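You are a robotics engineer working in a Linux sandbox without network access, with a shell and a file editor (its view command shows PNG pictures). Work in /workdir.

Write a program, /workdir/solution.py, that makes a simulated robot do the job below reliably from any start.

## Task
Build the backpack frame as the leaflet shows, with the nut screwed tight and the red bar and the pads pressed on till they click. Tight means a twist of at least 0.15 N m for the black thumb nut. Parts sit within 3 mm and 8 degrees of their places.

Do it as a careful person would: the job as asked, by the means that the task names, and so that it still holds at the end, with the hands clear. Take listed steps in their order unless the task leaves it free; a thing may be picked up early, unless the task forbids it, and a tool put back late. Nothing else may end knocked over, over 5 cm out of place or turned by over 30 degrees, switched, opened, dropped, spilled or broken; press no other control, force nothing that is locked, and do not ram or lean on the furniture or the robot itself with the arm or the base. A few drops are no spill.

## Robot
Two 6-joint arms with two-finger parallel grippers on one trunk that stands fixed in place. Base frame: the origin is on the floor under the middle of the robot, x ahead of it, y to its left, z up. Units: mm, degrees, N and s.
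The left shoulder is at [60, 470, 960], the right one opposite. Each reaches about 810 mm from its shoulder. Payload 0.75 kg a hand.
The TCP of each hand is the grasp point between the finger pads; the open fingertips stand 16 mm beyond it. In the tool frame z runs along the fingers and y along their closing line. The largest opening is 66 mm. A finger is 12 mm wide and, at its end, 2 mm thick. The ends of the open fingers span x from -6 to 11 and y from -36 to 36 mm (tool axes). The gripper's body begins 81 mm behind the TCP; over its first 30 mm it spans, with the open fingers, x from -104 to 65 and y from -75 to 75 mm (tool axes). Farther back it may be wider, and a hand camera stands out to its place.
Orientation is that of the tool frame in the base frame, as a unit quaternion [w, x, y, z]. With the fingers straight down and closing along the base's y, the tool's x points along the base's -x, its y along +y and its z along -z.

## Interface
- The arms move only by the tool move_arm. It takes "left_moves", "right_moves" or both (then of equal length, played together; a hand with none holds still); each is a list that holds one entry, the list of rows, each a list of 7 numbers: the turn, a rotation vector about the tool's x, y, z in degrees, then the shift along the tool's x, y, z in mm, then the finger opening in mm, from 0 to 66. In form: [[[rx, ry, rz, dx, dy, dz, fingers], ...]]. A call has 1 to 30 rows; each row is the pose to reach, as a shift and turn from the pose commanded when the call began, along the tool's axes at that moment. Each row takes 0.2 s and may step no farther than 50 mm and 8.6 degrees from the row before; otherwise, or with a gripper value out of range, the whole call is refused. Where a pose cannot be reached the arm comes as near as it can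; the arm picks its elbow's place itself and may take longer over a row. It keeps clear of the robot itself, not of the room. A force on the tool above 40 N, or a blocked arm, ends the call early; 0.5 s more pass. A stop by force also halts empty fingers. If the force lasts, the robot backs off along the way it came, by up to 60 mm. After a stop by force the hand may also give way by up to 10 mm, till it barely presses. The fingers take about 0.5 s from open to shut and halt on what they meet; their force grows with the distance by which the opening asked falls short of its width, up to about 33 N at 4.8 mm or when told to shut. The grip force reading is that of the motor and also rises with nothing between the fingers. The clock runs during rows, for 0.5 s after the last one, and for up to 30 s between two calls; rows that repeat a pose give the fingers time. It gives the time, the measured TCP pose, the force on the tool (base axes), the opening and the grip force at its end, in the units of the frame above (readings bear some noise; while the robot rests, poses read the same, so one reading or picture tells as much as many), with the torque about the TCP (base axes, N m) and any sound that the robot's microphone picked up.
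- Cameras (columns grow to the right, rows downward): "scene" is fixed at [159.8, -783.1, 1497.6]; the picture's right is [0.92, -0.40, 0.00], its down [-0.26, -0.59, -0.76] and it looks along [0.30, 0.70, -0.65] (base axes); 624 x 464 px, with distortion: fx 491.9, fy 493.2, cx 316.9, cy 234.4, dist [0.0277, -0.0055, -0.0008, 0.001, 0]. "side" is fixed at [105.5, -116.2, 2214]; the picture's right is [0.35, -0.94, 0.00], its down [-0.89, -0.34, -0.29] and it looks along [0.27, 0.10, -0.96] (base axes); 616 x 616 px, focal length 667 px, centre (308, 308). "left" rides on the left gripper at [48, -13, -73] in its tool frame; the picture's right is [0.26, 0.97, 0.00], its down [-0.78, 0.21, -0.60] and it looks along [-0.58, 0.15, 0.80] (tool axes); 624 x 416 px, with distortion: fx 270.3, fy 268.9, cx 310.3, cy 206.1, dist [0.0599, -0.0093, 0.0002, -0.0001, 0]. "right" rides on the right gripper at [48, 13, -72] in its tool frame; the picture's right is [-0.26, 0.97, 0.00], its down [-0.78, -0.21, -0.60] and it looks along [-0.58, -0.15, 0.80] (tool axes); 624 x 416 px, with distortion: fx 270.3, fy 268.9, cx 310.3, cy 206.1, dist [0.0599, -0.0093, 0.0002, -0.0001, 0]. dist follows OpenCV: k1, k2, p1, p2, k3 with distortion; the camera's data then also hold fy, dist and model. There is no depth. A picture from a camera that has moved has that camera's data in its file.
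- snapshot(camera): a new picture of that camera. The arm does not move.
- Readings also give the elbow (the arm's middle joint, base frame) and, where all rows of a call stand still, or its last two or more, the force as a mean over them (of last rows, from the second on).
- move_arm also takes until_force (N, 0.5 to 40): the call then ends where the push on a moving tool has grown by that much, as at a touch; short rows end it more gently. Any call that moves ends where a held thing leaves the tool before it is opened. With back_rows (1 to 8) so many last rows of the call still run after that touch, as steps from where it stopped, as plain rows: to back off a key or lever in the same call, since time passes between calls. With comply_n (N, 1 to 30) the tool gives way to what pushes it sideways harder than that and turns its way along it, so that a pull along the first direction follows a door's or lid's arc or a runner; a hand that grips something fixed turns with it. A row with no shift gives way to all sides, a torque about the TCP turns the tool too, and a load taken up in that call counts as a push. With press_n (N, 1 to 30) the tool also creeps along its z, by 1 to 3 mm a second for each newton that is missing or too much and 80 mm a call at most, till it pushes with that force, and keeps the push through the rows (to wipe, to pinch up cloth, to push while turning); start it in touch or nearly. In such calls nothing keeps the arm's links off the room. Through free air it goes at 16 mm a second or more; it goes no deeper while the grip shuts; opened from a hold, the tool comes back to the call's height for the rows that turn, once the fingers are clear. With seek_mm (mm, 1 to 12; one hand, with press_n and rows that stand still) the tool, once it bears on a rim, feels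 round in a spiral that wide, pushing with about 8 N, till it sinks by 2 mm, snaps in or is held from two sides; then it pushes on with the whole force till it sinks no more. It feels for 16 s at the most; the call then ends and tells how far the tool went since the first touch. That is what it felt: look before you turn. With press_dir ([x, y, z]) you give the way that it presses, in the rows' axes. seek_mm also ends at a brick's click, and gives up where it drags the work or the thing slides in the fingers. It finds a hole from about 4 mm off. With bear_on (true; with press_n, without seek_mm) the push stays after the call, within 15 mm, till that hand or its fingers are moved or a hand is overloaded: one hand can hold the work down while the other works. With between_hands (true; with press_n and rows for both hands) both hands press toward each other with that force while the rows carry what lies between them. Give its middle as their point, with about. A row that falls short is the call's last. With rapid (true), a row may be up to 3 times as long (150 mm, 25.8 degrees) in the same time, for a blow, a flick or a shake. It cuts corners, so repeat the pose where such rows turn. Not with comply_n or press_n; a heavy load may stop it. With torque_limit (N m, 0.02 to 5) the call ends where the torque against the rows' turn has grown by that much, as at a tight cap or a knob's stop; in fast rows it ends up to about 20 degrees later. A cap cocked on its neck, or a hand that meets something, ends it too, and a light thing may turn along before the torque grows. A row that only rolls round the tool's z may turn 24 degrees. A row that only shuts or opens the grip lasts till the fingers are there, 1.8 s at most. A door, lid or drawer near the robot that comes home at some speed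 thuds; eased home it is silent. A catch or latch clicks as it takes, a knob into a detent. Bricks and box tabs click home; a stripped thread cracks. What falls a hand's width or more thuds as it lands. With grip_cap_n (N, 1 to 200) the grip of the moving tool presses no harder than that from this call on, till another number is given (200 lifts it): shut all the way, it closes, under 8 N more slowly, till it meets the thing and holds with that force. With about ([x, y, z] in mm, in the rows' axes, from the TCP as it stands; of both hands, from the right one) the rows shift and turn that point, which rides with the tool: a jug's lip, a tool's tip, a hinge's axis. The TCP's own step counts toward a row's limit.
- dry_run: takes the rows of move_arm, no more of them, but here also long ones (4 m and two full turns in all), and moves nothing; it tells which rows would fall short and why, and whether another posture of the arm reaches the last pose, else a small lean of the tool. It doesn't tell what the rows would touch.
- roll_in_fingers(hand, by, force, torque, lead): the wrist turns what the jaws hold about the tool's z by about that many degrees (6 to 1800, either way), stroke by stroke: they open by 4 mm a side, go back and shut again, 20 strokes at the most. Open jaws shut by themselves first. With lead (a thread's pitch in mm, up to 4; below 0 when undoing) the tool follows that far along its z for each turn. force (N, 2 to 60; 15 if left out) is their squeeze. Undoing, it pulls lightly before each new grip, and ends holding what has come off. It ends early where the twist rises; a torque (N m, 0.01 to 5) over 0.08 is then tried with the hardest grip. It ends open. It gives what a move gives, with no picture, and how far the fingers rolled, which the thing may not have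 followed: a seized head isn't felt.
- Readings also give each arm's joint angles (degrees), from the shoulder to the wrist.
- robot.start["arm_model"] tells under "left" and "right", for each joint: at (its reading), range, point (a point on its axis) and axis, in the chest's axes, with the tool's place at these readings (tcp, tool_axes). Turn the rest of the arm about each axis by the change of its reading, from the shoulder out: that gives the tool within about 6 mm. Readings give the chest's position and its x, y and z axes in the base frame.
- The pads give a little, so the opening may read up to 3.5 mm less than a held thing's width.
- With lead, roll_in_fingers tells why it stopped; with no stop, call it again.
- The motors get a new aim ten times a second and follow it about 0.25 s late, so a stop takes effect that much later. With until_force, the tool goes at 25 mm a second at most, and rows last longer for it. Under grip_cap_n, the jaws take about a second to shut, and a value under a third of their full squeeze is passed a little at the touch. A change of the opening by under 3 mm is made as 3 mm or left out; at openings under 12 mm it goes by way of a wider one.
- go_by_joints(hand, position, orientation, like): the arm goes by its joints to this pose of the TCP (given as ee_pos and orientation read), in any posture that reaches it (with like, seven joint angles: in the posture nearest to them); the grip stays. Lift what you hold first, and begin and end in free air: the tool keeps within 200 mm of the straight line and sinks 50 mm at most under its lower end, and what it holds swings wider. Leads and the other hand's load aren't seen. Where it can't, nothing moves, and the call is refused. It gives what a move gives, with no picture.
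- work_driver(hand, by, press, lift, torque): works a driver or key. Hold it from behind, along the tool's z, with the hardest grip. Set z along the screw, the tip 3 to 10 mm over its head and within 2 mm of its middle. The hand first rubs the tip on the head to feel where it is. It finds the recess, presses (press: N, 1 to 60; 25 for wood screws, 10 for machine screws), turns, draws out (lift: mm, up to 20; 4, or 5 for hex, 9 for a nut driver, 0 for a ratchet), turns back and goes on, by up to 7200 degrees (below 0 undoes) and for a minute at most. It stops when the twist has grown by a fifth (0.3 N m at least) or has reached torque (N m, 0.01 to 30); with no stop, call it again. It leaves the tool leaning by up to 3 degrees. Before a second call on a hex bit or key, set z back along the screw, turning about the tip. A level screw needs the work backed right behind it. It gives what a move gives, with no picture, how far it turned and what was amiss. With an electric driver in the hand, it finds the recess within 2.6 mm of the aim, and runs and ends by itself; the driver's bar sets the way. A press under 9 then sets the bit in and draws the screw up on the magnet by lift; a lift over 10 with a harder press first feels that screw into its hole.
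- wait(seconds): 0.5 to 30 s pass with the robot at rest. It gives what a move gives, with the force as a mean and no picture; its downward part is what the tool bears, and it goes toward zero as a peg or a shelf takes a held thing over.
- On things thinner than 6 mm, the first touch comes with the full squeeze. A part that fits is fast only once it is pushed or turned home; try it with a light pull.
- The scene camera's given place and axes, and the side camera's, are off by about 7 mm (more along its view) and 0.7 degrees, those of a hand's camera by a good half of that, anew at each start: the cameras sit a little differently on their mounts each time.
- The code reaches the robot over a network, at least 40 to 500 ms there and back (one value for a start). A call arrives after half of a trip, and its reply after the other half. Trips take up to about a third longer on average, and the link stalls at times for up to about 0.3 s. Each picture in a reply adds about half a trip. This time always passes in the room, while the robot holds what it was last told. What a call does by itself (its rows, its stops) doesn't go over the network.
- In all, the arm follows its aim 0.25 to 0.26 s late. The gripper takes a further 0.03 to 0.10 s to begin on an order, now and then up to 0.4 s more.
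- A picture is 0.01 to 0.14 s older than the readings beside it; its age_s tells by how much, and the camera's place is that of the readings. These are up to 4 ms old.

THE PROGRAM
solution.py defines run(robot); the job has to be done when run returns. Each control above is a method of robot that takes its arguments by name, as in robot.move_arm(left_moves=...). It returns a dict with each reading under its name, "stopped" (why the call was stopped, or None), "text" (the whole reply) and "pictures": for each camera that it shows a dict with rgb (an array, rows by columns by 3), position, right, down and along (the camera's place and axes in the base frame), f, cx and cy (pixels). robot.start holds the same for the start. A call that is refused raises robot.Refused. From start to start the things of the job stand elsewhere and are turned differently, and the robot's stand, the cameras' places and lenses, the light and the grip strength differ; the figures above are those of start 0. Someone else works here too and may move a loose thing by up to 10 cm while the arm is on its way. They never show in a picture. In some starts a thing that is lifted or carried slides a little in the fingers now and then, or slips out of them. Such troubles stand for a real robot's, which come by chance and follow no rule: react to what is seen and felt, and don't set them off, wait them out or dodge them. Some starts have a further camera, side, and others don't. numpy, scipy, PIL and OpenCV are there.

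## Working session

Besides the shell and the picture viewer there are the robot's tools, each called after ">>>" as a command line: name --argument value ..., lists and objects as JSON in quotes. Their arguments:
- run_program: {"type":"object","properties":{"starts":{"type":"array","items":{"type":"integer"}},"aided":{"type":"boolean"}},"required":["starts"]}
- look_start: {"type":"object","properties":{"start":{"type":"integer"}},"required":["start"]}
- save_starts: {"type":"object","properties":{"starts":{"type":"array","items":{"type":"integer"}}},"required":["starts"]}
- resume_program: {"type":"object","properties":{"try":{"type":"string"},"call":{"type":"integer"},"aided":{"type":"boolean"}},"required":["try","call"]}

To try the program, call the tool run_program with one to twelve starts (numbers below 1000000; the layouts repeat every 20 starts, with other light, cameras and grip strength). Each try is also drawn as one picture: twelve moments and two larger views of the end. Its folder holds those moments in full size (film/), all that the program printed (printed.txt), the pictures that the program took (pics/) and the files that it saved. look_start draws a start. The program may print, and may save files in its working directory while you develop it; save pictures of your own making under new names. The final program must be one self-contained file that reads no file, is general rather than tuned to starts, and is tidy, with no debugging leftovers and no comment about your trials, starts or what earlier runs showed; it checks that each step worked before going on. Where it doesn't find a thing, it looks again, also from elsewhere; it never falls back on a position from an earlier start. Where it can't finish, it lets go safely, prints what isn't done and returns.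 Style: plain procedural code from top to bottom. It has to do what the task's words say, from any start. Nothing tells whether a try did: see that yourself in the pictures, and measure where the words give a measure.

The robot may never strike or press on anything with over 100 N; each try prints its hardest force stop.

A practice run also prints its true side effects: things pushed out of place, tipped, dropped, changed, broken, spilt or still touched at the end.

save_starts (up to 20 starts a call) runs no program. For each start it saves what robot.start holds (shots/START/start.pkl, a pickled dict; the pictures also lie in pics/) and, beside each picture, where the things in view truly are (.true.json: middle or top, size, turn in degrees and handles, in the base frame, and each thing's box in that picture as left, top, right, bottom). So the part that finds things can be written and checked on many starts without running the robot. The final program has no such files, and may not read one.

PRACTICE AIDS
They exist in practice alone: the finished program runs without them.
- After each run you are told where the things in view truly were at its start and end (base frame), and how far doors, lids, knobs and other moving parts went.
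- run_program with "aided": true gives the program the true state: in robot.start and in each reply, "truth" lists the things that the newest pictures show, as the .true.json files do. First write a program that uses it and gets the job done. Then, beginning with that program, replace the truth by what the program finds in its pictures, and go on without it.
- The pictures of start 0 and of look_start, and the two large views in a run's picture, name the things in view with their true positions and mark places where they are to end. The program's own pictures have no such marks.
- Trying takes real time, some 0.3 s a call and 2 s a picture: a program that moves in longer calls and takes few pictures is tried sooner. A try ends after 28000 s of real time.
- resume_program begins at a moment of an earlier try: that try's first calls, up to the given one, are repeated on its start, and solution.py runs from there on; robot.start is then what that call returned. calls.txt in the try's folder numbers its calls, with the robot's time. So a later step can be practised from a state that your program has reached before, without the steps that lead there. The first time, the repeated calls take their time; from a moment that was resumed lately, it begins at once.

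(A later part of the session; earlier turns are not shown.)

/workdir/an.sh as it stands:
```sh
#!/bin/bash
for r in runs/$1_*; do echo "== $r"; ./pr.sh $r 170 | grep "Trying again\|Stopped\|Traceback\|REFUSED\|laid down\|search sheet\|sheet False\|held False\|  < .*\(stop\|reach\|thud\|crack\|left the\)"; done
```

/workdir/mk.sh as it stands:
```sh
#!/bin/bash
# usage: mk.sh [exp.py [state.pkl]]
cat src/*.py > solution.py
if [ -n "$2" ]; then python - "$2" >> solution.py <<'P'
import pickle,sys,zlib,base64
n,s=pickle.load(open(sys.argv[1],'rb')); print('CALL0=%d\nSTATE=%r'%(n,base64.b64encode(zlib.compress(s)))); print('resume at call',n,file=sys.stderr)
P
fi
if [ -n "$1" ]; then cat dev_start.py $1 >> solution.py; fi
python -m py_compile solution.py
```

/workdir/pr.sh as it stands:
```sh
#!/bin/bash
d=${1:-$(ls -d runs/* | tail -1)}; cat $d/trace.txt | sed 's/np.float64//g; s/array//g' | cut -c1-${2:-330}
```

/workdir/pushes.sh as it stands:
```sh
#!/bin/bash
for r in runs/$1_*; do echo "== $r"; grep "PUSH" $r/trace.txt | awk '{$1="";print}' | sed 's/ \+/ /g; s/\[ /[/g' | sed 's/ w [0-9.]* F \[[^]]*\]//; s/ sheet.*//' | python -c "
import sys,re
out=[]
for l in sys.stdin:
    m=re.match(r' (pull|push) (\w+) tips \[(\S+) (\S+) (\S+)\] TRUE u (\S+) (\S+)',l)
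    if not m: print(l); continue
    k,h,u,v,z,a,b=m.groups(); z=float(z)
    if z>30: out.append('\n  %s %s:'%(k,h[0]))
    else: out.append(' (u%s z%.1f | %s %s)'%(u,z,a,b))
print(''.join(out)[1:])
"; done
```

```bash
cd /workdir; ./an.sh 068; ./pushes.sh 068
```

```text
== runs/068_start260
Trying again: the shoulder pad did not click
== runs/068_start261
== runs/068_start264
  laid down lumbar pad [ 506.0  392.0  740.5]/165.0/0.0
== runs/068_start267
== runs/068_start269
== runs/068_start270
== runs/068_start272
   < 168 move_arm ['stopped in row 8 (left hand): the held thing left the tool; the commanded pose is now the measured one'] w 0.0 65.9
Trying again: the plate slipped out of the fingers
   < 191 move_arm ['stopped in row 4 (left hand): the held thing left the tool; the commanded pose is now the measured one'] w 0.0 65.9
Trying again: the plate slipped out of the fingers
Trying again: the plate did not drop over its key
== runs/068_start273
  search sheet
  laid down lumbar pad [ 464.0  392.0  740.5]/180.0/0.0
Trying again: the lumbar pad sits badly in the fingers
== runs/068_start274
  laid down nut [ 536.0  182.0  740.1]/-90.0/0.0
Trying again: the nut cannot be fitted as it is held
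== runs/068_start275
== runs/068_start277
== runs/068_start279
== runs/068_start260
  pull l: (u-23.7 z3.1 | -11.3 -10.7) (u-17.9 z3.3 | -5.6 -10.7)
  push l: (u-21.8 z2.9 | -6.4 -11.4) (u-26.7 z3.1 | -11.3 -11.4) (u-27.6 z3.9 | -12.7 -11.4) (u-27.8 z3.9 | -11.6 -10.3)
  pull r: (u79.3 z3.2 | -11.6 -10.3) (u84.2 z3.2 | -10.9 -6.1)
  push r: (u78.9 z3.9 | -10.9 -6.1) (u74.5 z4.0 | -10.9 -10.4) (u73.1 z3.7 | -12.7 -12.0) (u73.0 z3.7 | -12.0 -12.7)
== runs/068_start261
  pull l: (u-21.3 z2.1 | -8.8 -11.7) (u-19.5 z2.2 | -6.0 -11.7)
  push l: (u-21.7 z3.6 | -6.7 -11.7) (u-25.0 z5.3 | -9.5 -11.7) (u-28.0 z4.8 | -12.0 -11.4) (u-28.1 z4.3 | -12.0 -11.4)
  pull r: (u81.2 z1.2 | -12.0 -11.4) (u85.3 z2.1 | -12.0 -6.5)
  push r: (u79.5 z3.5 | -12.0 -7.1) (u74.9 z3.4 | -12.0 -11.4) (u74.9 z3.3 | -11.3 -12.1)
== runs/068_start264
  pull l: (u-23.1 z1.0 | -11.7 -10.5) (u-21.9 z3.2 | -10.7 -11.4)
  push l: (u-21.3 z3.6 | -10.6 -11.4) (u-22.6 z5.1 | -12.7 -11.5) (u-22.7 z5.2 | -11.6 -10.6)
  pull r: (u80.0 z1.8 | -11.6 -11.5) (u83.8 z2.3 | -11.6 -7.4)
  push r: (u80.6 z3.4 | -11.6 -7.5) (u76.0 z3.5 | -11.6 -12.6) (u75.9 z4.2 | -11.7 -11.5)
== runs/068_start267
  pull l: (u-22.3 z1.3 | -11.0 -11.4) (u-16.5 z2.9 | -4.9 -11.4)
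  push l: (u-21.6 z2.2 | -5.1 -11.4) (u-27.3 z2.3 | -11.2 -11.4) (u-27.5 z3.1 | -12.2 -12.3) (u-27.7 z3.6 | -12.6 -12.7)
  pull r: (u80.1 z2.9 | -11.6 -11.7) (u85.5 z3.5 | -12.6 -7.1)
  push r: (u80.1 z2.0 | -12.6 -7.1) (u75.3 z3.0 | -12.6 -11.5) (u74.1 z2.4 | -11.7 -11.6) (u74.0 z3.0 | -11.4 -12.3)
== runs/068_start269
  pull l: (u-22.5 z2.3 | -11.0 -11.4) (u-19.7 z3.9 | -8.7 -11.4)
  push l: (u-21.9 z2.7 | -8.3 -11.4) (u-25.2 z2.6 | -12.3 -11.4) (u-25.2 z2.7 | -12.3 -11.0)
  pull r: (u79.4 z2.7 | -12.3 -11.0) (u83.5 z4.6 | -12.3 -6.5)
  push r: (u80.7 z1.4 | -12.3 -7.8) (u76.1 z1.7 | -12.3 -11.8) (u76.1 z1.5 | -11.4 -11.4)
== runs/068_start270
  pull l: (u-22.2 z2.5 | -10.9 -11.2) (u-16.6 z2.9 | -5.4 -11.2)
  push l: (u-22.5 z2.6 | -5.1 -11.2) (u-27.3 z3.2 | -10.4 -11.2) (u-28.9 z2.8 | -12.6 -11.2) (u-28.9 z3.6 | -11.9 -11.8)
  pull r: (u80.2 z1.7 | -11.5 -10.9) (u84.3 z3.1 | -11.5 -6.8)
  push r: (u80.3 z2.0 | -11.5 -6.5) (u75.4 z2.8 | -11.5 -11.5) (u75.4 z2.1 | -11.5 -12.3)
== runs/068_start272
  pull l: (u-21.8 z2.0 | -12.0 -11.0) (u-16.9 z2.1 | -7.0 -11.0)
  push l: (u-22.0 z2.3 | -7.0 -11.0) (u-26.9 z3.6 | -12.3 -11.0) (u-27.0 z2.4 | -11.8 -12.1) (u-27.0 z3.0 | -11.0 -11.3)
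  pull r: (u80.0 z3.5 | -11.0 -11.8) (u84.0 z4.3 | -11.0 -6.8)
  push r: (u80.0 z1.8 | -11.0 -6.8) (u76.3 z2.2 | -11.0 -10.9) (u75.1 z2.0 | -12.1 -12.1) (u75.1 z1.9 | -11.2 -12.1)
== runs/068_start273
  pull l: (u-23.1 z1.3 | -12.2 -10.9) (u-18.5 z3.0 | -7.2 -10.9)
  push l: (u-21.7 z3.8 | -7.2 -10.9) (u-25.9 z3.7 | -11.3 -10.9) (u-26.3 z3.6 | -12.2 -10.9)
  pull r: (u79.9 z2.1 | -12.2 -11.2) (u84.7 z2.4 | -12.2 -6.8)
  push r: (u80.4 z2.8 | -12.2 -6.8) (u77.1 z2.8 | -12.2 -10.3) (u74.9 z2.6 | -11.3 -12.2) (u74.8 z3.4 | -12.4 -11.7)
== runs/068_start274
  pull l: (u-21.7 z2.8 | -11.4 -11.6) (u-16.7 z4.2 | -6.6 -11.6)
  push l: (u-22.2 z2.1 | -5.4 -11.6) (u-27.1 z2.5 | -10.5 -11.6) (u-28.2 z2.4 | -12.2 -12.6) (u-28.1 z2.3 | -12.4 -11.4)
  pull r: (u79.6 z3.5 | -12.4 -11.4) (u84.0 z3.6 | -12.4 -7.2)
  push r: (u79.5 z3.3 | -12.4 -7.0) (u77.2 z3.5 | -12.4 -9.2) (u74.7 z3.2 | -11.4 -12.3) (u74.6 z3.2 | -12.5 -12.2)
== runs/068_start275
  pull l: (u-22.1 z1.9 | -11.3 -11.5) (u-19.9 z2.1 | -9.1 -11.5)
  push l: (u-21.9 z2.9 | -8.8 -12.0) (u-25.2 z3.4 | -12.4 -12.0) (u-25.3 z4.8 | -12.9 -10.6)
  pull r: (u79.5 z2.6 | -12.9 -11.2) (u84.7 z2.8 | -12.9 -6.2)
  push r: (u78.0 z3.2 | -12.9 -7.0) (u76.1 z4.1 | -12.9 -8.4) (u72.6 z2.8 | -12.4 -12.0) (u72.5 z3.0 | -11.6 -11.5)
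== runs/068_start277
  pull l: (u-21.8 z3.5 | -10.2 -11.8) (u-16.6 z4.6 | -4.6 -11.8)
  push l: (u-22.3 z1.9 | -4.4 -11.8) (u-26.2 z1.8 | -8.8 -11.8) (u-28.4 z2.4 | -12.2 -11.8) (u-28.5 z2.5 | -11.6 -11.1)
  pull r: (u80.0 z2.6 | -12.4 -11.1) (u84.7 z2.6 | -12.4 -6.2)
  push r: (u79.2 z3.1 | -12.4 -6.8) (u77.2 z2.6 | -12.4 -8.2) (u74.6 z2.6 | -11.6 -11.7) (u74.4 z2.4 | -12.0 -11.4)
== runs/068_start279
  pull l: (u-22.5 z2.9 | -11.4 -11.6) (u-18.2 z2.7 | -7.8 -11.6)
  push l: (u-22.3 z3.9 | -7.0 -11.6) (u-26.9 z4.1 | -12.0 -11.6) (u-26.9 z4.1 | -12.8 -11.6) (u-27.0 z4.2 | -11.7 -11.3)
  pull r: (u78.6 z2.6 | -12.0 -11.6) (u84.1 z2.7 | -12.0 -6.6)
  push r: (u79.1 z3.7 | -11.7 -6.9) (u76.3 z3.5 | -11.7 -9.7) (u73.4 z3.4 | -11.1 -12.7) (u73.5 z3.7 | -12.8 -12.2)
```

```bash
cd /workdir && grep -n -B12 -A16 "did not click" runs/068_start260/trace.txt | cut -c1-210; cp -r src src_068; ./mk.sh; cp solution.py final_069.py; grep -n "truth\|pickle\|open(" solution.py; wc -l solution.py; python -m pyflakes solution.py 2>/dev/null
```

```text
215-checkpoint job9 451 t 861.2
216-   454 again shoulder pad 75 0.95 [ 1.8  0.5  0.8  7.9  5.2  1.4] 3.1 [ 377.2  396.5  749.0]/105.0/17.0 | [431, 25, 753]/-137/0 [374, 397, 756]/105/19
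217-   456 again shoulder pad 74 0.95 [-0.4  1.6 -0.1  8.4  4.2  2.0] 0.4 [ 377.0  396.8  748.9]/105.0/17.2 | [431, 25, 753]/-137/0 [374, 397, 756]/105/19
218-   459 grip miss [ 0.2 -0.2  0.1] open 48 lean 8 w 32.5 q5 63
219-   461 held True 130 0.91 [ 0.2 -0.5 -2.1 -2.5 -0.7  0.2] X [  3.6   0.5  23.1] [-0.7 -2.5] w 31.4 | [431, 25, 753]/-137/0 [374, 397, 800]/105/11
220-   464 sheet True 100 0.94 [ 0.1  0.9  0.3 -0.0  0.0  0.2] -> [ 458.4   85.4  743.5 -136.5] [457, 87, 755]/-137/0
221-   464 held True 133 0.92 [ 0.0 -0.1  0.0 -1.4 -0.6  0.3] X [  3.6   0.7  23.1] [-1.3 -3.9] w 31.4 | [431, 25, 753]/-137/0 [394, 63, 800]/44/2
222-      off [-0.3 -0.8 48.2 -1.7 -0.5  0.3]
223-   467 sheet True 63 0.94 [ 0.2 -0.3  0.1 -0.0  0.0 -0.0] -> [ 458.1   85.4  743.5 -136.5] [457, 87, 755]/-137/0
224-   467 held True 114 0.79 [ 0.0 -0.2  0.0 -0.3 -0.1  0.2] X [  3.7   0.8  23.0] [-1.4 -4.3] w 31.4 | [431, 25, 753]/-137/0 [394, 63, 764]/43/1
225-      off [ 0.3 -0.2 12.3 -0.3  0.2  0.1]
226-   476 lowered [ 0.8 -0.7  3.8 -0.4  0.2 -0.1] F [-0.4  0.7  7.1] q5 86
227:Trying again: the shoulder pad did not click
228-   480 held True 131 0.94 [ 0.1  0.5 -0.6  1.5 -0.4 -0.5] X [  3.7   0.4  23.6] [-1.8 -2.8] w 30.8 | [430, 25, 753]/-137/0 [394, 63, 798]/43/3
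229-   482 sheet True 93 0.95 [-0.5 -0.1 -0.2 -0.0  0.0 -0.3] -> [ 458.4   85.6  743.4 -136.8] [457, 87, 755]/-137/0
230-   482 held True 129 0.93 [-0.0  0.1 -0.1  0.5 -0.0  0.0] X [  3.7   0.3  23.7] [-1.9 -2.2] w 30.8 | [430, 25, 753]/-137/0 [393, 62, 798]/43/2
231-      off [-1.0 -1.1 45.8  0.7  0.0  0.1]
232-   486 sheet True 67 0.93 [-0.1 -0.2  0.1 -0.0  0.0  0.2] -> [ 458.4   85.7  743.5 -136.6] [457, 87, 755]/-137/0
233-   486 held True 114 0.81 [ 0.1 -0.0  0.1  0.7 -0.1  0.2] X [  3.8   0.3  23.6] [-2.0 -1.5] w 30.8 | [430, 25, 753]/-137/0 [394, 64, 765]/43/2
234-      off [ 0.7 -0.0 12.5  0.5 -0.1  0.0]
235-   489 lowered [ 0.3 -0.4  2.2 -0.3  0.1 -0.3] F [ 0.6 -0.7  7.7] q5 87
236-   < 490 move_arm ['heard: snap'] w 30.8 27.4
237-   490 release [ 61.4 -27.1   1.0]/179.6/0.3
238-checkpoint job10 492 t 935.2
239-  slide [ 458.4   85.7 -136.6] [518.4  25.7 -91.6] 13
240-   495 sheet True 199 0.88 [-0.1  2.9  0.1  0.0  0.0  0.3] -> [ 460.2   83.6  743.5 -136.4] [460, 84, 755]/-136/0
241-   499 grip miss [ 0.7  0.0  0.3] open 32 lean 0 w 19.3 q5 105
242-   504 sheet True 210 0.96 [ 0.0 -0.4  0.0  0.0  0.0 -0.3] -> [514.4  23.3 743.6 -92.7] [513, 24, 755]/-93/0
243-The frame is built.
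2014 solution.py
```

>>> run_program --starts '[1020,1021,1022,1023,1024,1025,1026,1027,1028,1029]'

```text
start 1020: the program ran to its end; ended at 1046 s after 531 calls; force stops 0; side effects: none; picture: runs/069_start1020/film.png
truly, at the start (base frame, mm): frame stay middle [585.0, -385.0, 761.0], turned 66.0 degrees; frame stay middle [560.0, -440.0, 761.0], turned 66.0 degrees; teal hip plate middle [591.0, 372.0, 758.0], turned -94.0 degrees; red top bar middle [591.0, 287.0, 756.0], turned -94.0 degrees; black thumb nut middle [480.0, 293.0, 754.0], turned 68.0 degrees; shoulder pad middle [460.0, 384.0, 757.0], turned -94.0 degrees; shoulder pad middle [374.0, 395.0, 756.0], turned 106.0 degrees; lumbar pad middle [387.0, 297.0, 759.0], turned -14.0 degrees; backpack frame sheet middle [520.0, 30.0, 755.0], turned -90.0 degrees; pad board middle [528.0, 331.0, 748.0], turned -94.0 degrees
truly, at the end (base frame, mm): frame stay middle [456.0, 36.0, 749.0], turned 179.0 degrees; frame stay middle [579.0, 31.0, 749.0], turned 177.0 degrees; teal hip plate middle [520.0, 104.0, 759.0], turned -93.0 degrees; red top bar middle [513.0, -100.0, 752.0], turned -92.0 degrees; black thumb nut middle [519.0, 104.0, 768.0], turned -147.0 degrees; shoulder pad middle [542.0, -41.0, 753.0], turned 88.0 degrees; shoulder pad middle [488.0, -39.0, 753.0], turned -92.0 degrees; lumbar pad middle [517.0, 40.0, 755.0], turned 88.0 degrees; pad board middle [529.0, 332.0, 748.0], turned -94.0 degrees; stay board middle [572.0, -414.0, 750.0], turned -114.0 degrees; backpack frame sheet middle [517.0, 22.0, 755.0], turned -92.0 degrees; teal cord lock barrel middle [660.0, -695.0, 764.0], turned -90.0 degrees
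The frame is built.

start 1021: the program ran to its end; ended at 1077 s after 522 calls; force stops 0; side effects: none; picture: runs/069_start1021/film.png
truly, at the start (base frame, mm): frame stay middle [492.0, -385.0, 761.0], turned 98.0 degrees; frame stay middle [500.0, -445.0, 761.0], turned 98.0 degrees; teal hip plate middle [580.0, 350.0, 758.0], turned -90.0 degrees; red top bar middle [585.0, 265.0, 756.0], turned -90.0 degrees; black thumb nut middle [387.0, 148.0, 746.0], turned -114.0 degrees; shoulder pad middle [448.0, 353.0, 757.0], turned -90.0 degrees; shoulder pad middle [382.0, 424.0, 749.0], turned -1.0 degrees; lumbar pad middle [363.0, 218.0, 758.0], turned 67.0 degrees; pad board middle [520.0, 305.0, 748.0], turned -90.0 degrees; backpack frame sheet middle [520.0, 30.0, 755.0], turned -90.0 degrees
truly, at the end (base frame, mm): frame stay middle [449.0, 46.0, 749.0], turned 178.0 degrees; frame stay middle [571.0, 41.0, 749.0], turned 177.0 degrees; teal hip plate middle [513.0, 113.0, 759.0], turned -93.0 degrees; red top bar middle [505.0, -90.0, 752.0], turned -92.0 degrees; black thumb nut middle [512.0, 114.0, 768.0], turned 36.0 degrees; shoulder pad middle [534.0, -31.0, 753.0], turned 88.0 degrees; shoulder pad middle [480.0, -29.0, 753.0], turned 88.0 degrees; lumbar pad middle [510.0, 50.0, 755.0], turned 88.0 degrees; stay board middle [496.0, -416.0, 750.0], turned -82.0 degrees; pad board middle [520.0, 305.0, 748.0], turned -90.0 degrees; backpack frame sheet middle [509.0, 32.0, 755.0], turned -92.0 degrees; teal cord lock barrel middle [660.0, -695.0, 764.0], turned -90.0 degrees
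Trying again: the bar is not where it was
The frame is built.

start 1022: the program ran to its end; ended at 993 s after 468 calls; force stops 0; side effects: none; picture: runs/069_start1022/film.png
truly, at the start (base frame, mm): frame stay middle [505.0, -365.0, 761.0], turned 89.0 degrees; frame stay middle [504.0, -425.0, 761.0], turned 89.0 degrees; teal hip plate middle [541.0, 363.0, 758.0], turned -93.0 degrees; red top bar middle [540.0, 278.0, 756.0], turned -93.0 degrees; black thumb nut middle [404.0, 279.0, 754.0], turned -3.0 degrees; shoulder pad middle [409.0, 374.0, 757.0], turned -93.0 degrees; shoulder pad middle [346.0, 378.0, 757.0], turned -93.0 degrees; lumbar pad middle [321.0, 258.0, 759.0], turned -106.0 degrees; pad board middle [478.0, 322.0, 748.0], turned -93.0 degrees; backpack frame sheet middle [470.0, 30.0, 755.0], turned -90.0 degrees
truly, at the end (base frame, mm): frame stay middle [408.0, 46.0, 749.0], turned 179.0 degrees; frame stay middle [532.0, 43.0, 749.0], turned 178.0 degrees; teal hip plate middle [472.0, 115.0, 759.0], turned -97.0 degrees; red top bar middle [467.0, -89.0, 752.0], turned -91.0 degrees; black thumb nut middle [472.0, 115.0, 768.0], turned 153.0 degrees; shoulder pad middle [495.0, -30.0, 753.0], turned 89.0 degrees; shoulder pad middle [441.0, -28.0, 753.0], turned 89.0 degrees; lumbar pad middle [470.0, 51.0, 755.0], turned -91.0 degrees; stay board middle [504.0, -396.0, 750.0], turned -91.0 degrees; pad board middle [478.0, 322.0, 748.0], turned -93.0 degrees; teal cord lock barrel middle [610.0, -695.0, 764.0], turned -90.0 degrees; backpack frame sheet middle [470.0, 33.0, 755.0], turned -91.0 degrees
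The frame is built.

start 1023: the program ran to its end; ended at 913 s after 492 calls; force stops 0; side effects: none; picture: runs/069_start1023/film.png
truly, at the start (base frame, mm): frame stay middle [594.0, -354.0, 761.0], turned 97.0 degrees; frame stay middle [601.0, -413.0, 761.0], turned 97.0 degrees; teal hip plate middle [598.0, 373.0, 758.0], turned -89.0 degrees; red top bar middle [605.0, 288.0, 756.0], turned -89.0 degrees; black thumb nut middle [496.0, 251.0, 754.0], turned 126.0 degrees; shoulder pad middle [466.0, 373.0, 757.0], turned -89.0 degrees; shoulder pad middle [403.0, 372.0, 757.0], turned -89.0 degrees; lumbar pad middle [420.0, 277.0, 759.0], turned 1.0 degrees; pad board middle [539.0, 327.0, 748.0], turned -89.0 degrees; backpack frame sheet middle [520.0, 30.0, 755.0], turned -90.0 degrees
truly, at the end (base frame, mm): frame stay middle [455.0, 43.0, 749.0], turned 178.0 degrees; frame stay middle [578.0, 38.0, 749.0], turned 177.0 degrees; teal hip plate middle [519.0, 110.0, 759.0], turned -93.0 degrees; red top bar middle [511.0, -93.0, 752.0], turned -93.0 degrees; black thumb nut middle [519.0, 110.0, 768.0], turned -83.0 degrees; shoulder pad middle [486.0, -32.0, 753.0], turned 88.0 degrees; shoulder pad middle [540.0, -35.0, 753.0], turned 87.0 degrees; lumbar pad middle [516.0, 46.0, 755.0], turned 87.0 degrees; pad board middle [539.0, 327.0, 748.0], turned -89.0 degrees; stay board middle [598.0, -385.0, 750.0], turned -83.0 degrees; backpack frame sheet middle [516.0, 28.0, 755.0], turned -92.0 degrees; teal cord lock barrel middle [660.0, -695.0, 764.0], turned -90.0 degrees
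The frame is built.

start 1024: the program ran to its end; ended at 983 s after 553 calls; force stops 0; side effects: none; picture: runs/069_start1024/film.png
truly, at the start (base frame, mm): frame stay middle [575.0, -406.0, 761.0], turned 115.0 degrees; frame stay middle [601.0, -460.0, 761.0], turned 115.0 degrees; teal hip plate middle [580.0, 300.0, 758.0], turned -90.0 degrees; red top bar middle [585.0, 215.0, 756.0], turned -90.0 degrees; black thumb nut middle [468.0, 193.0, 754.0], turned 90.0 degrees; shoulder pad middle [449.0, 335.0, 757.0], turned 113.0 degrees; shoulder pad middle [355.0, 360.0, 754.0], turned -53.0 degrees; lumbar pad middle [373.0, 142.0, 756.0], turned -175.0 degrees; pad board middle [520.0, 255.0, 748.0], turned -90.0 degrees; backpack frame sheet middle [520.0, -20.0, 755.0], turned -90.0 degrees
truly, at the end (base frame, mm): frame stay middle [453.0, -13.0, 749.0], turned 180.0 degrees; frame stay middle [578.0, -14.0, 749.0], turned 180.0 degrees; teal hip plate middle [516.0, 57.0, 759.0], turned -91.0 degrees; red top bar middle [515.0, -147.0, 752.0], turned -90.0 degrees; black thumb nut middle [515.0, 57.0, 768.0], turned 160.0 degrees; shoulder pad middle [542.0, -87.0, 753.0], turned -90.0 degrees; shoulder pad middle [488.0, -87.0, 753.0], turned 90.0 degrees; lumbar pad middle [515.0, -7.0, 755.0], turned -90.0 degrees; pad board middle [520.0, 255.0, 748.0], turned -90.0 degrees; stay board middle [588.0, -434.0, 750.0], turned -65.0 degrees; backpack frame sheet middle [515.0, -25.0, 755.0], turned -90.0 degrees
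The frame is built.

start 1025: the program ran to its end; ended at 935 s after 495 calls; force stops 0; side effects: none; picture: runs/069_start1025/film.png
truly, at the start (base frame, mm): frame stay middle [577.0, -288.0, 761.0], turned 105.0 degrees; frame stay middle [593.0, -346.0, 761.0], turned 105.0 degrees; teal hip plate middle [630.0, 400.0, 758.0], turned -90.0 degrees; red top bar middle [635.0, 315.0, 756.0], turned -90.0 degrees; black thumb nut middle [518.0, 293.0, 754.0], turned 90.0 degrees; shoulder pad middle [498.0, 403.0, 757.0], turned -90.0 degrees; shoulder pad middle [428.0, 396.0, 757.0], turned -22.0 degrees; lumbar pad middle [450.0, 308.0, 759.0], turned 0.0 degrees; pad board middle [570.0, 355.0, 748.0], turned -90.0 degrees; backpack frame sheet middle [570.0, 80.0, 755.0], turned -90.0 degrees
truly, at the end (base frame, mm): frame stay middle [502.0, 86.0, 749.0], turned -178.0 degrees; frame stay middle [626.0, 89.0, 749.0], turned -179.0 degrees; teal hip plate middle [562.0, 158.0, 759.0], turned -89.0 degrees; red top bar middle [567.0, -46.0, 752.0], turned -88.0 degrees; black thumb nut middle [562.0, 158.0, 768.0], turned -82.0 degrees; shoulder pad middle [539.0, 14.0, 753.0], turned 92.0 degrees; shoulder pad middle [593.0, 15.0, 753.0], turned 92.0 degrees; lumbar pad middle [563.0, 94.0, 755.0], turned 91.0 degrees; pad board middle [570.0, 355.0, 748.0], turned -90.0 degrees; stay board middle [585.0, -318.0, 750.0], turned -75.0 degrees; backpack frame sheet middle [564.0, 76.0, 755.0], turned -89.0 degrees; teal cord lock barrel middle [710.0, -645.0, 764.0], turned -90.0 degrees
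The frame is built.

start 1026: the program ran to its end; ended at 1000 s after 478 calls; force stops 0; side effects: none; picture: runs/069_start1026/film.png
truly, at the start (base frame, mm): frame stay middle [554.0, -297.0, 761.0], turned 107.0 degrees; frame stay middle [572.0, -354.0, 761.0], turned 107.0 degrees; teal hip plate middle [580.0, 400.0, 758.0], turned -90.0 degrees; red top bar middle [596.0, 326.0, 756.0], turned 77.0 degrees; black thumb nut middle [461.0, 337.0, 754.0], turned -48.0 degrees; shoulder pad middle [448.0, 403.0, 757.0], turned -90.0 degrees; shoulder pad middle [377.0, 370.0, 757.0], turned -23.0 degrees; lumbar pad middle [381.0, 283.0, 759.0], turned 175.0 degrees; pad board middle [520.0, 355.0, 748.0], turned -90.0 degrees; backpack frame sheet middle [520.0, 80.0, 755.0], turned -90.0 degrees; stay board middle [563.0, -327.0, 750.0], turned -73.0 degrees
truly, at the end (base frame, mm): frame stay middle [457.0, 89.0, 749.0], turned 178.0 degrees; frame stay middle [581.0, 83.0, 749.0], turned 178.0 degrees; teal hip plate middle [522.0, 156.0, 759.0], turned -93.0 degrees; red top bar middle [513.0, -48.0, 752.0], turned -92.0 degrees; black thumb nut middle [522.0, 156.0, 768.0], turned 100.0 degrees; shoulder pad middle [489.0, 13.0, 753.0], turned 88.0 degrees; shoulder pad middle [543.0, 11.0, 753.0], turned 87.0 degrees; lumbar pad middle [519.0, 92.0, 755.0], turned -92.0 degrees; pad board middle [520.0, 355.0, 748.0], turned -90.0 degrees; stay board middle [563.0, -327.0, 750.0], turned -73.0 degrees; backpack frame sheet middle [518.0, 74.0, 755.0], turned -92.0 degrees; teal cord lock barrel middle [660.0, -645.0, 764.0], turned -90.0 degrees
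The frame is built.

start 1027: the program ran to its end; ended at 977 s after 486 calls; force stops 0; side effects: none; picture: runs/069_start1027/film.png
truly, at the start (base frame, mm): frame stay middle [484.0, -422.0, 761.0], turned 90.0 degrees; frame stay middle [484.0, -482.0, 761.0], turned 90.0 degrees; teal hip plate middle [530.0, 300.0, 758.0], turned -90.0 degrees; red top bar middle [535.0, 215.0, 756.0], turned -90.0 degrees; black thumb nut middle [418.0, 193.0, 754.0], turned 90.0 degrees; shoulder pad middle [398.0, 303.0, 757.0], turned -90.0 degrees; shoulder pad middle [306.0, 375.0, 749.0], turned 45.0 degrees; lumbar pad middle [350.0, 208.0, 759.0], turned 0.0 degrees; pad board middle [470.0, 255.0, 748.0], turned -90.0 degrees; backpack frame sheet middle [470.0, -20.0, 755.0], turned -90.0 degrees; leaflet middle [708.0, -82.0, 873.0], turned -80.0 degrees
truly, at the end (base frame, mm): frame stay middle [406.0, -7.0, 749.0], turned 177.0 degrees; frame stay middle [531.0, -13.0, 749.0], turned 177.0 degrees; teal hip plate middle [472.0, 61.0, 759.0], turned -94.0 degrees; red top bar middle [461.0, -144.0, 752.0], turned -93.0 degrees; black thumb nut middle [472.0, 60.0, 768.0], turned -179.0 degrees; shoulder pad middle [492.0, -85.0, 753.0], turned 87.0 degrees; shoulder pad middle [438.0, -82.0, 753.0], turned 87.0 degrees; lumbar pad middle [469.0, -4.0, 755.0], turned 87.0 degrees; stay board middle [484.0, -453.0, 750.0], turned -90.0 degrees; pad board middle [470.0, 255.0, 748.0], turned -90.0 degrees; backpack frame sheet middle [468.0, -22.0, 755.0], turned -93.0 degrees; teal cord lock barrel middle [610.0, -745.0, 764.0], turned -90.0 degrees
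Trying again: the nut is not where it was
The frame is built.

start 1028: the program ran to its end; ended at 1041 s after 559 calls; force stops 0; side effects: none; picture: runs/069_start1028/film.png
truly, at the start (base frame, mm): frame stay middle [558.0, -279.0, 761.0], turned 78.0 degrees; frame stay middle [545.0, -338.0, 761.0], turned 78.0 degrees; teal hip plate middle [630.0, 400.0, 758.0], turned -90.0 degrees; red top bar middle [635.0, 315.0, 756.0], turned -90.0 degrees; black thumb nut middle [518.0, 293.0, 754.0], turned 90.0 degrees; shoulder pad middle [498.0, 403.0, 757.0], turned -90.0 degrees; shoulder pad middle [411.0, 471.0, 753.0], turned 101.0 degrees; lumbar pad middle [427.0, 272.0, 759.0], turned 96.0 degrees; pad board middle [570.0, 355.0, 748.0], turned -90.0 degrees; backpack frame sheet middle [570.0, 80.0, 755.0], turned -90.0 degrees; stay board middle [551.0, -310.0, 750.0], turned -102.0 degrees
truly, at the end (base frame, mm): frame stay middle [499.0, 89.0, 749.0], turned 179.0 degrees; frame stay middle [623.0, 86.0, 749.0], turned 178.0 degrees; teal hip plate middle [562.0, 158.0, 759.0], turned -92.0 degrees; red top bar middle [558.0, -46.0, 752.0], turned -91.0 degrees; black thumb nut middle [563.0, 158.0, 768.0], turned -138.0 degrees; shoulder pad middle [586.0, 13.0, 753.0], turned 88.0 degrees; shoulder pad middle [532.0, 14.0, 753.0], turned -91.0 degrees; lumbar pad middle [561.0, 94.0, 755.0], turned 89.0 degrees; stay board middle [551.0, -310.0, 750.0], turned -102.0 degrees; pad board middle [570.0, 355.0, 748.0], turned -90.0 degrees; backpack frame sheet middle [561.0, 76.0, 755.0], turned -91.0 degrees; teal cord lock barrel middle [710.0, -645.0, 764.0], turned -90.0 degrees
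The frame is built.

start 1029: the program ran to its end; ended at 923 s after 469 calls; force stops 0; side effects: none; picture: runs/069_start1029/film.png
truly, at the start (base frame, mm): frame stay middle [505.0, -335.0, 761.0], turned 101.0 degrees; frame stay middle [516.0, -394.0, 761.0], turned 101.0 degrees; teal hip plate middle [532.0, 360.0, 758.0], turned -89.0 degrees; red top bar middle [538.0, 275.0, 756.0], turned -89.0 degrees; black thumb nut middle [440.0, 205.0, 746.0], turned -180.0 degrees; shoulder pad middle [400.0, 361.0, 757.0], turned -89.0 degrees; shoulder pad middle [319.0, 331.0, 757.0], turned 177.0 degrees; lumbar pad middle [317.0, 218.0, 758.0], turned 142.0 degrees; pad board middle [472.0, 314.0, 748.0], turned -89.0 degrees; backpack frame sheet middle [470.0, 30.0, 755.0], turned -90.0 degrees; stay board middle [511.0, -366.0, 750.0], turned -79.0 degrees; leaflet middle [757.0, -33.0, 873.0], turned -91.0 degrees
truly, at the end (base frame, mm): frame stay middle [404.0, 37.0, 749.0], turned -179.0 degrees; frame stay middle [528.0, 39.0, 749.0], turned -180.0 degrees; teal hip plate middle [464.0, 107.0, 759.0], turned -90.0 degrees; red top bar middle [468.0, -96.0, 752.0], turned -89.0 degrees; black thumb nut middle [465.0, 108.0, 768.0], turned 31.0 degrees; shoulder pad middle [440.0, -36.0, 753.0], turned 91.0 degrees; shoulder pad middle [494.0, -36.0, 753.0], turned -90.0 degrees; lumbar pad middle [466.0, 44.0, 755.0], turned -89.0 degrees; pad board middle [472.0, 314.0, 748.0], turned -89.0 degrees; stay board middle [511.0, -366.0, 750.0], turned -79.0 degrees; teal cord lock barrel middle [610.0, -695.0, 764.0], turned -90.0 degrees; backpack frame sheet middle [466.0, 26.0, 755.0], turned -89.0 degrees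; red cord lock barrel middle [670.0, -695.0, 764.0], turned -90.0 degrees
The frame is built.
```

```bash
cd /workdir && cmp solution.py final_069.py && echo same && ls runs | tail -12 && cat endcheck.py && ls runs/069_start1022 && cat runs/069_start1022/printed.txt && wc -l solution.py
```

```text
same
068_start277
068_start279
069_start1020
069_start1021
069_start1022
069_start1023
069_start1024
069_start1025
069_start1026
069_start1027
069_start1028
069_start1029
import sys,numpy as np
# each row: start, sheet(x,y,yaw), stay, stay, plate, bar, nut, shoulder, shoulder, lumbar  as (x,y,z,yaw)
seats={'stay':[(-11.5,-62),(-11.5,62)],'plate':[(-82,0)],'bar':[(122,0)],'nut':[(-82,0)],'shoulder':[(62,27),(62,-27)],'lumbar':[(-18,0)]}
Z=dict(stay=749,plate=759,bar=752,nut=768,shoulder=753,lumbar=755); Y=dict(stay=90,plate=0,bar=0,shoulder=0,lumbar=0)
for line in open(sys.argv[1]):
    v=list(map(float,line.split())); n,(sx,sy,sa),P=int(v[0]),v[1:4],np.reshape(v[4:],(8,4)); c,s=np.cos(np.radians(sa)),np.sin(np.radians(sa)); out=[]
    for name,(x,y,z,a) in zip('stay stay plate bar nut shoulder shoulder lumbar'.split(),P):
        u=np.array([c*(x-sx)+s*(y-sy),c*(y-sy)-s*(x-sx)]); per=360 if name=='bar' else 180
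        out.append((min(np.linalg.norm(u-q) for q in seats[name]),z-Z[name],0 if name=='nut' else (a-sa-Y[name]+per/2)%per-per/2))
    o=np.abs(out); print(n,'worst shift %.1f mm, height %.0f, turn %.0f'%tuple(o.max(0)),np.round(o[:,0],1))
calls.txt
film
film.png
pics
printed.txt
solution.py
The frame is built.
2014 solution.py
```

View /workdir/runs/069_start1022/film.png

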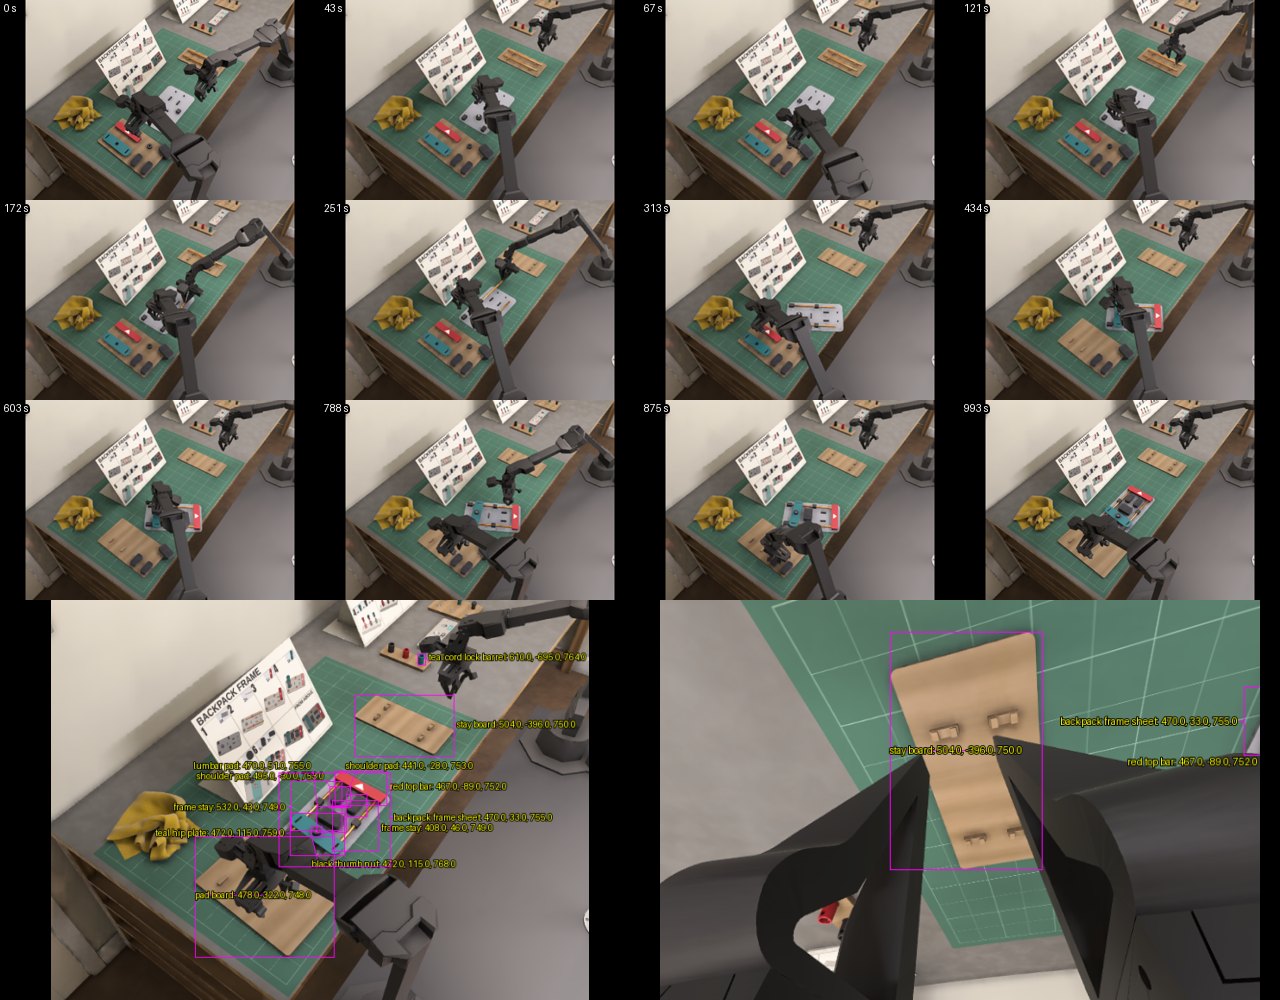

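```bash
cd /workdir && ls src && grep -n -i "plate" src/*.py | head -80 && ls runs/069_start1022/pics | tail -30 && ls *.txt
```

```text
10_geometry.py
20_arms.py
30_shapes.py
40_vision.py
45_maps.py
50_looking.py
60_survey.py
65_planning.py
70_grasping.py
80_steps.py
90_run.py
src/10_geometry.py:1:"""Builds the backpack frame: two stays, the red bar, the hip plate, the nut and three pads.
src/30_shapes.py:82:def plate_shape():
src/30_shapes.py:104:    "plate": dict(shape=plate_shape(), size=(170, 48, 5), corner=18, colour="teal", count=1, hand="left", lies=755, tips=-3),
src/50_looking.py:164:    tilts = [(0, 0)] + [(28, 0), (-28, 0)] * (name not in ("stay", "plate")) + [(0, 28), (0, -28)] * (name == "nut")
src/80_steps.py:273:# ---------------------------------------------------------------- the bar, the plate and the pads
src/80_steps.py:358:def lay_plate(robot, name, seat):
src/80_steps.py:362:        raise Mishap("the plate did not drop over its key")
src/80_steps.py:368:        raise Mishap("the plate does not lie flat on its key")
src/80_steps.py:403:    """The hand round the nut on its stud, with the fingertips clear of the plate."""
src/90_run.py:5:JOBS = (*(("stay", seat) for seat in CHANNELS), ("bar", flat(122, 0, 0, 90)), ("plate", flat(-82, 0, 13, 90)),
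src/90_run.py:8:STEPS = {"stay": insert_stay, "bar": press_on, "plate": lay_plate, "nut": screw_nut, "stay's last push": push_stay_home,
435_right.json
435_right.png
441_left.json
441_left.png
448_left.json
448_left.png
450_left.json
450_left.png
453_left.json
453_left.png
464_left.json
464_left.png
470_left.json
470_left.png
472_left.json
472_left.png
477_left.json
477_left.png
488_left.json
488_left.png
495_left.json
495_left.png
497_left.json
497_left.png
500_left.json
500_left.png
511_left.json
511_left.png
520_left.json
520_left.png
e062.txt
e063.txt
t19a.txt
t19b.txt
```

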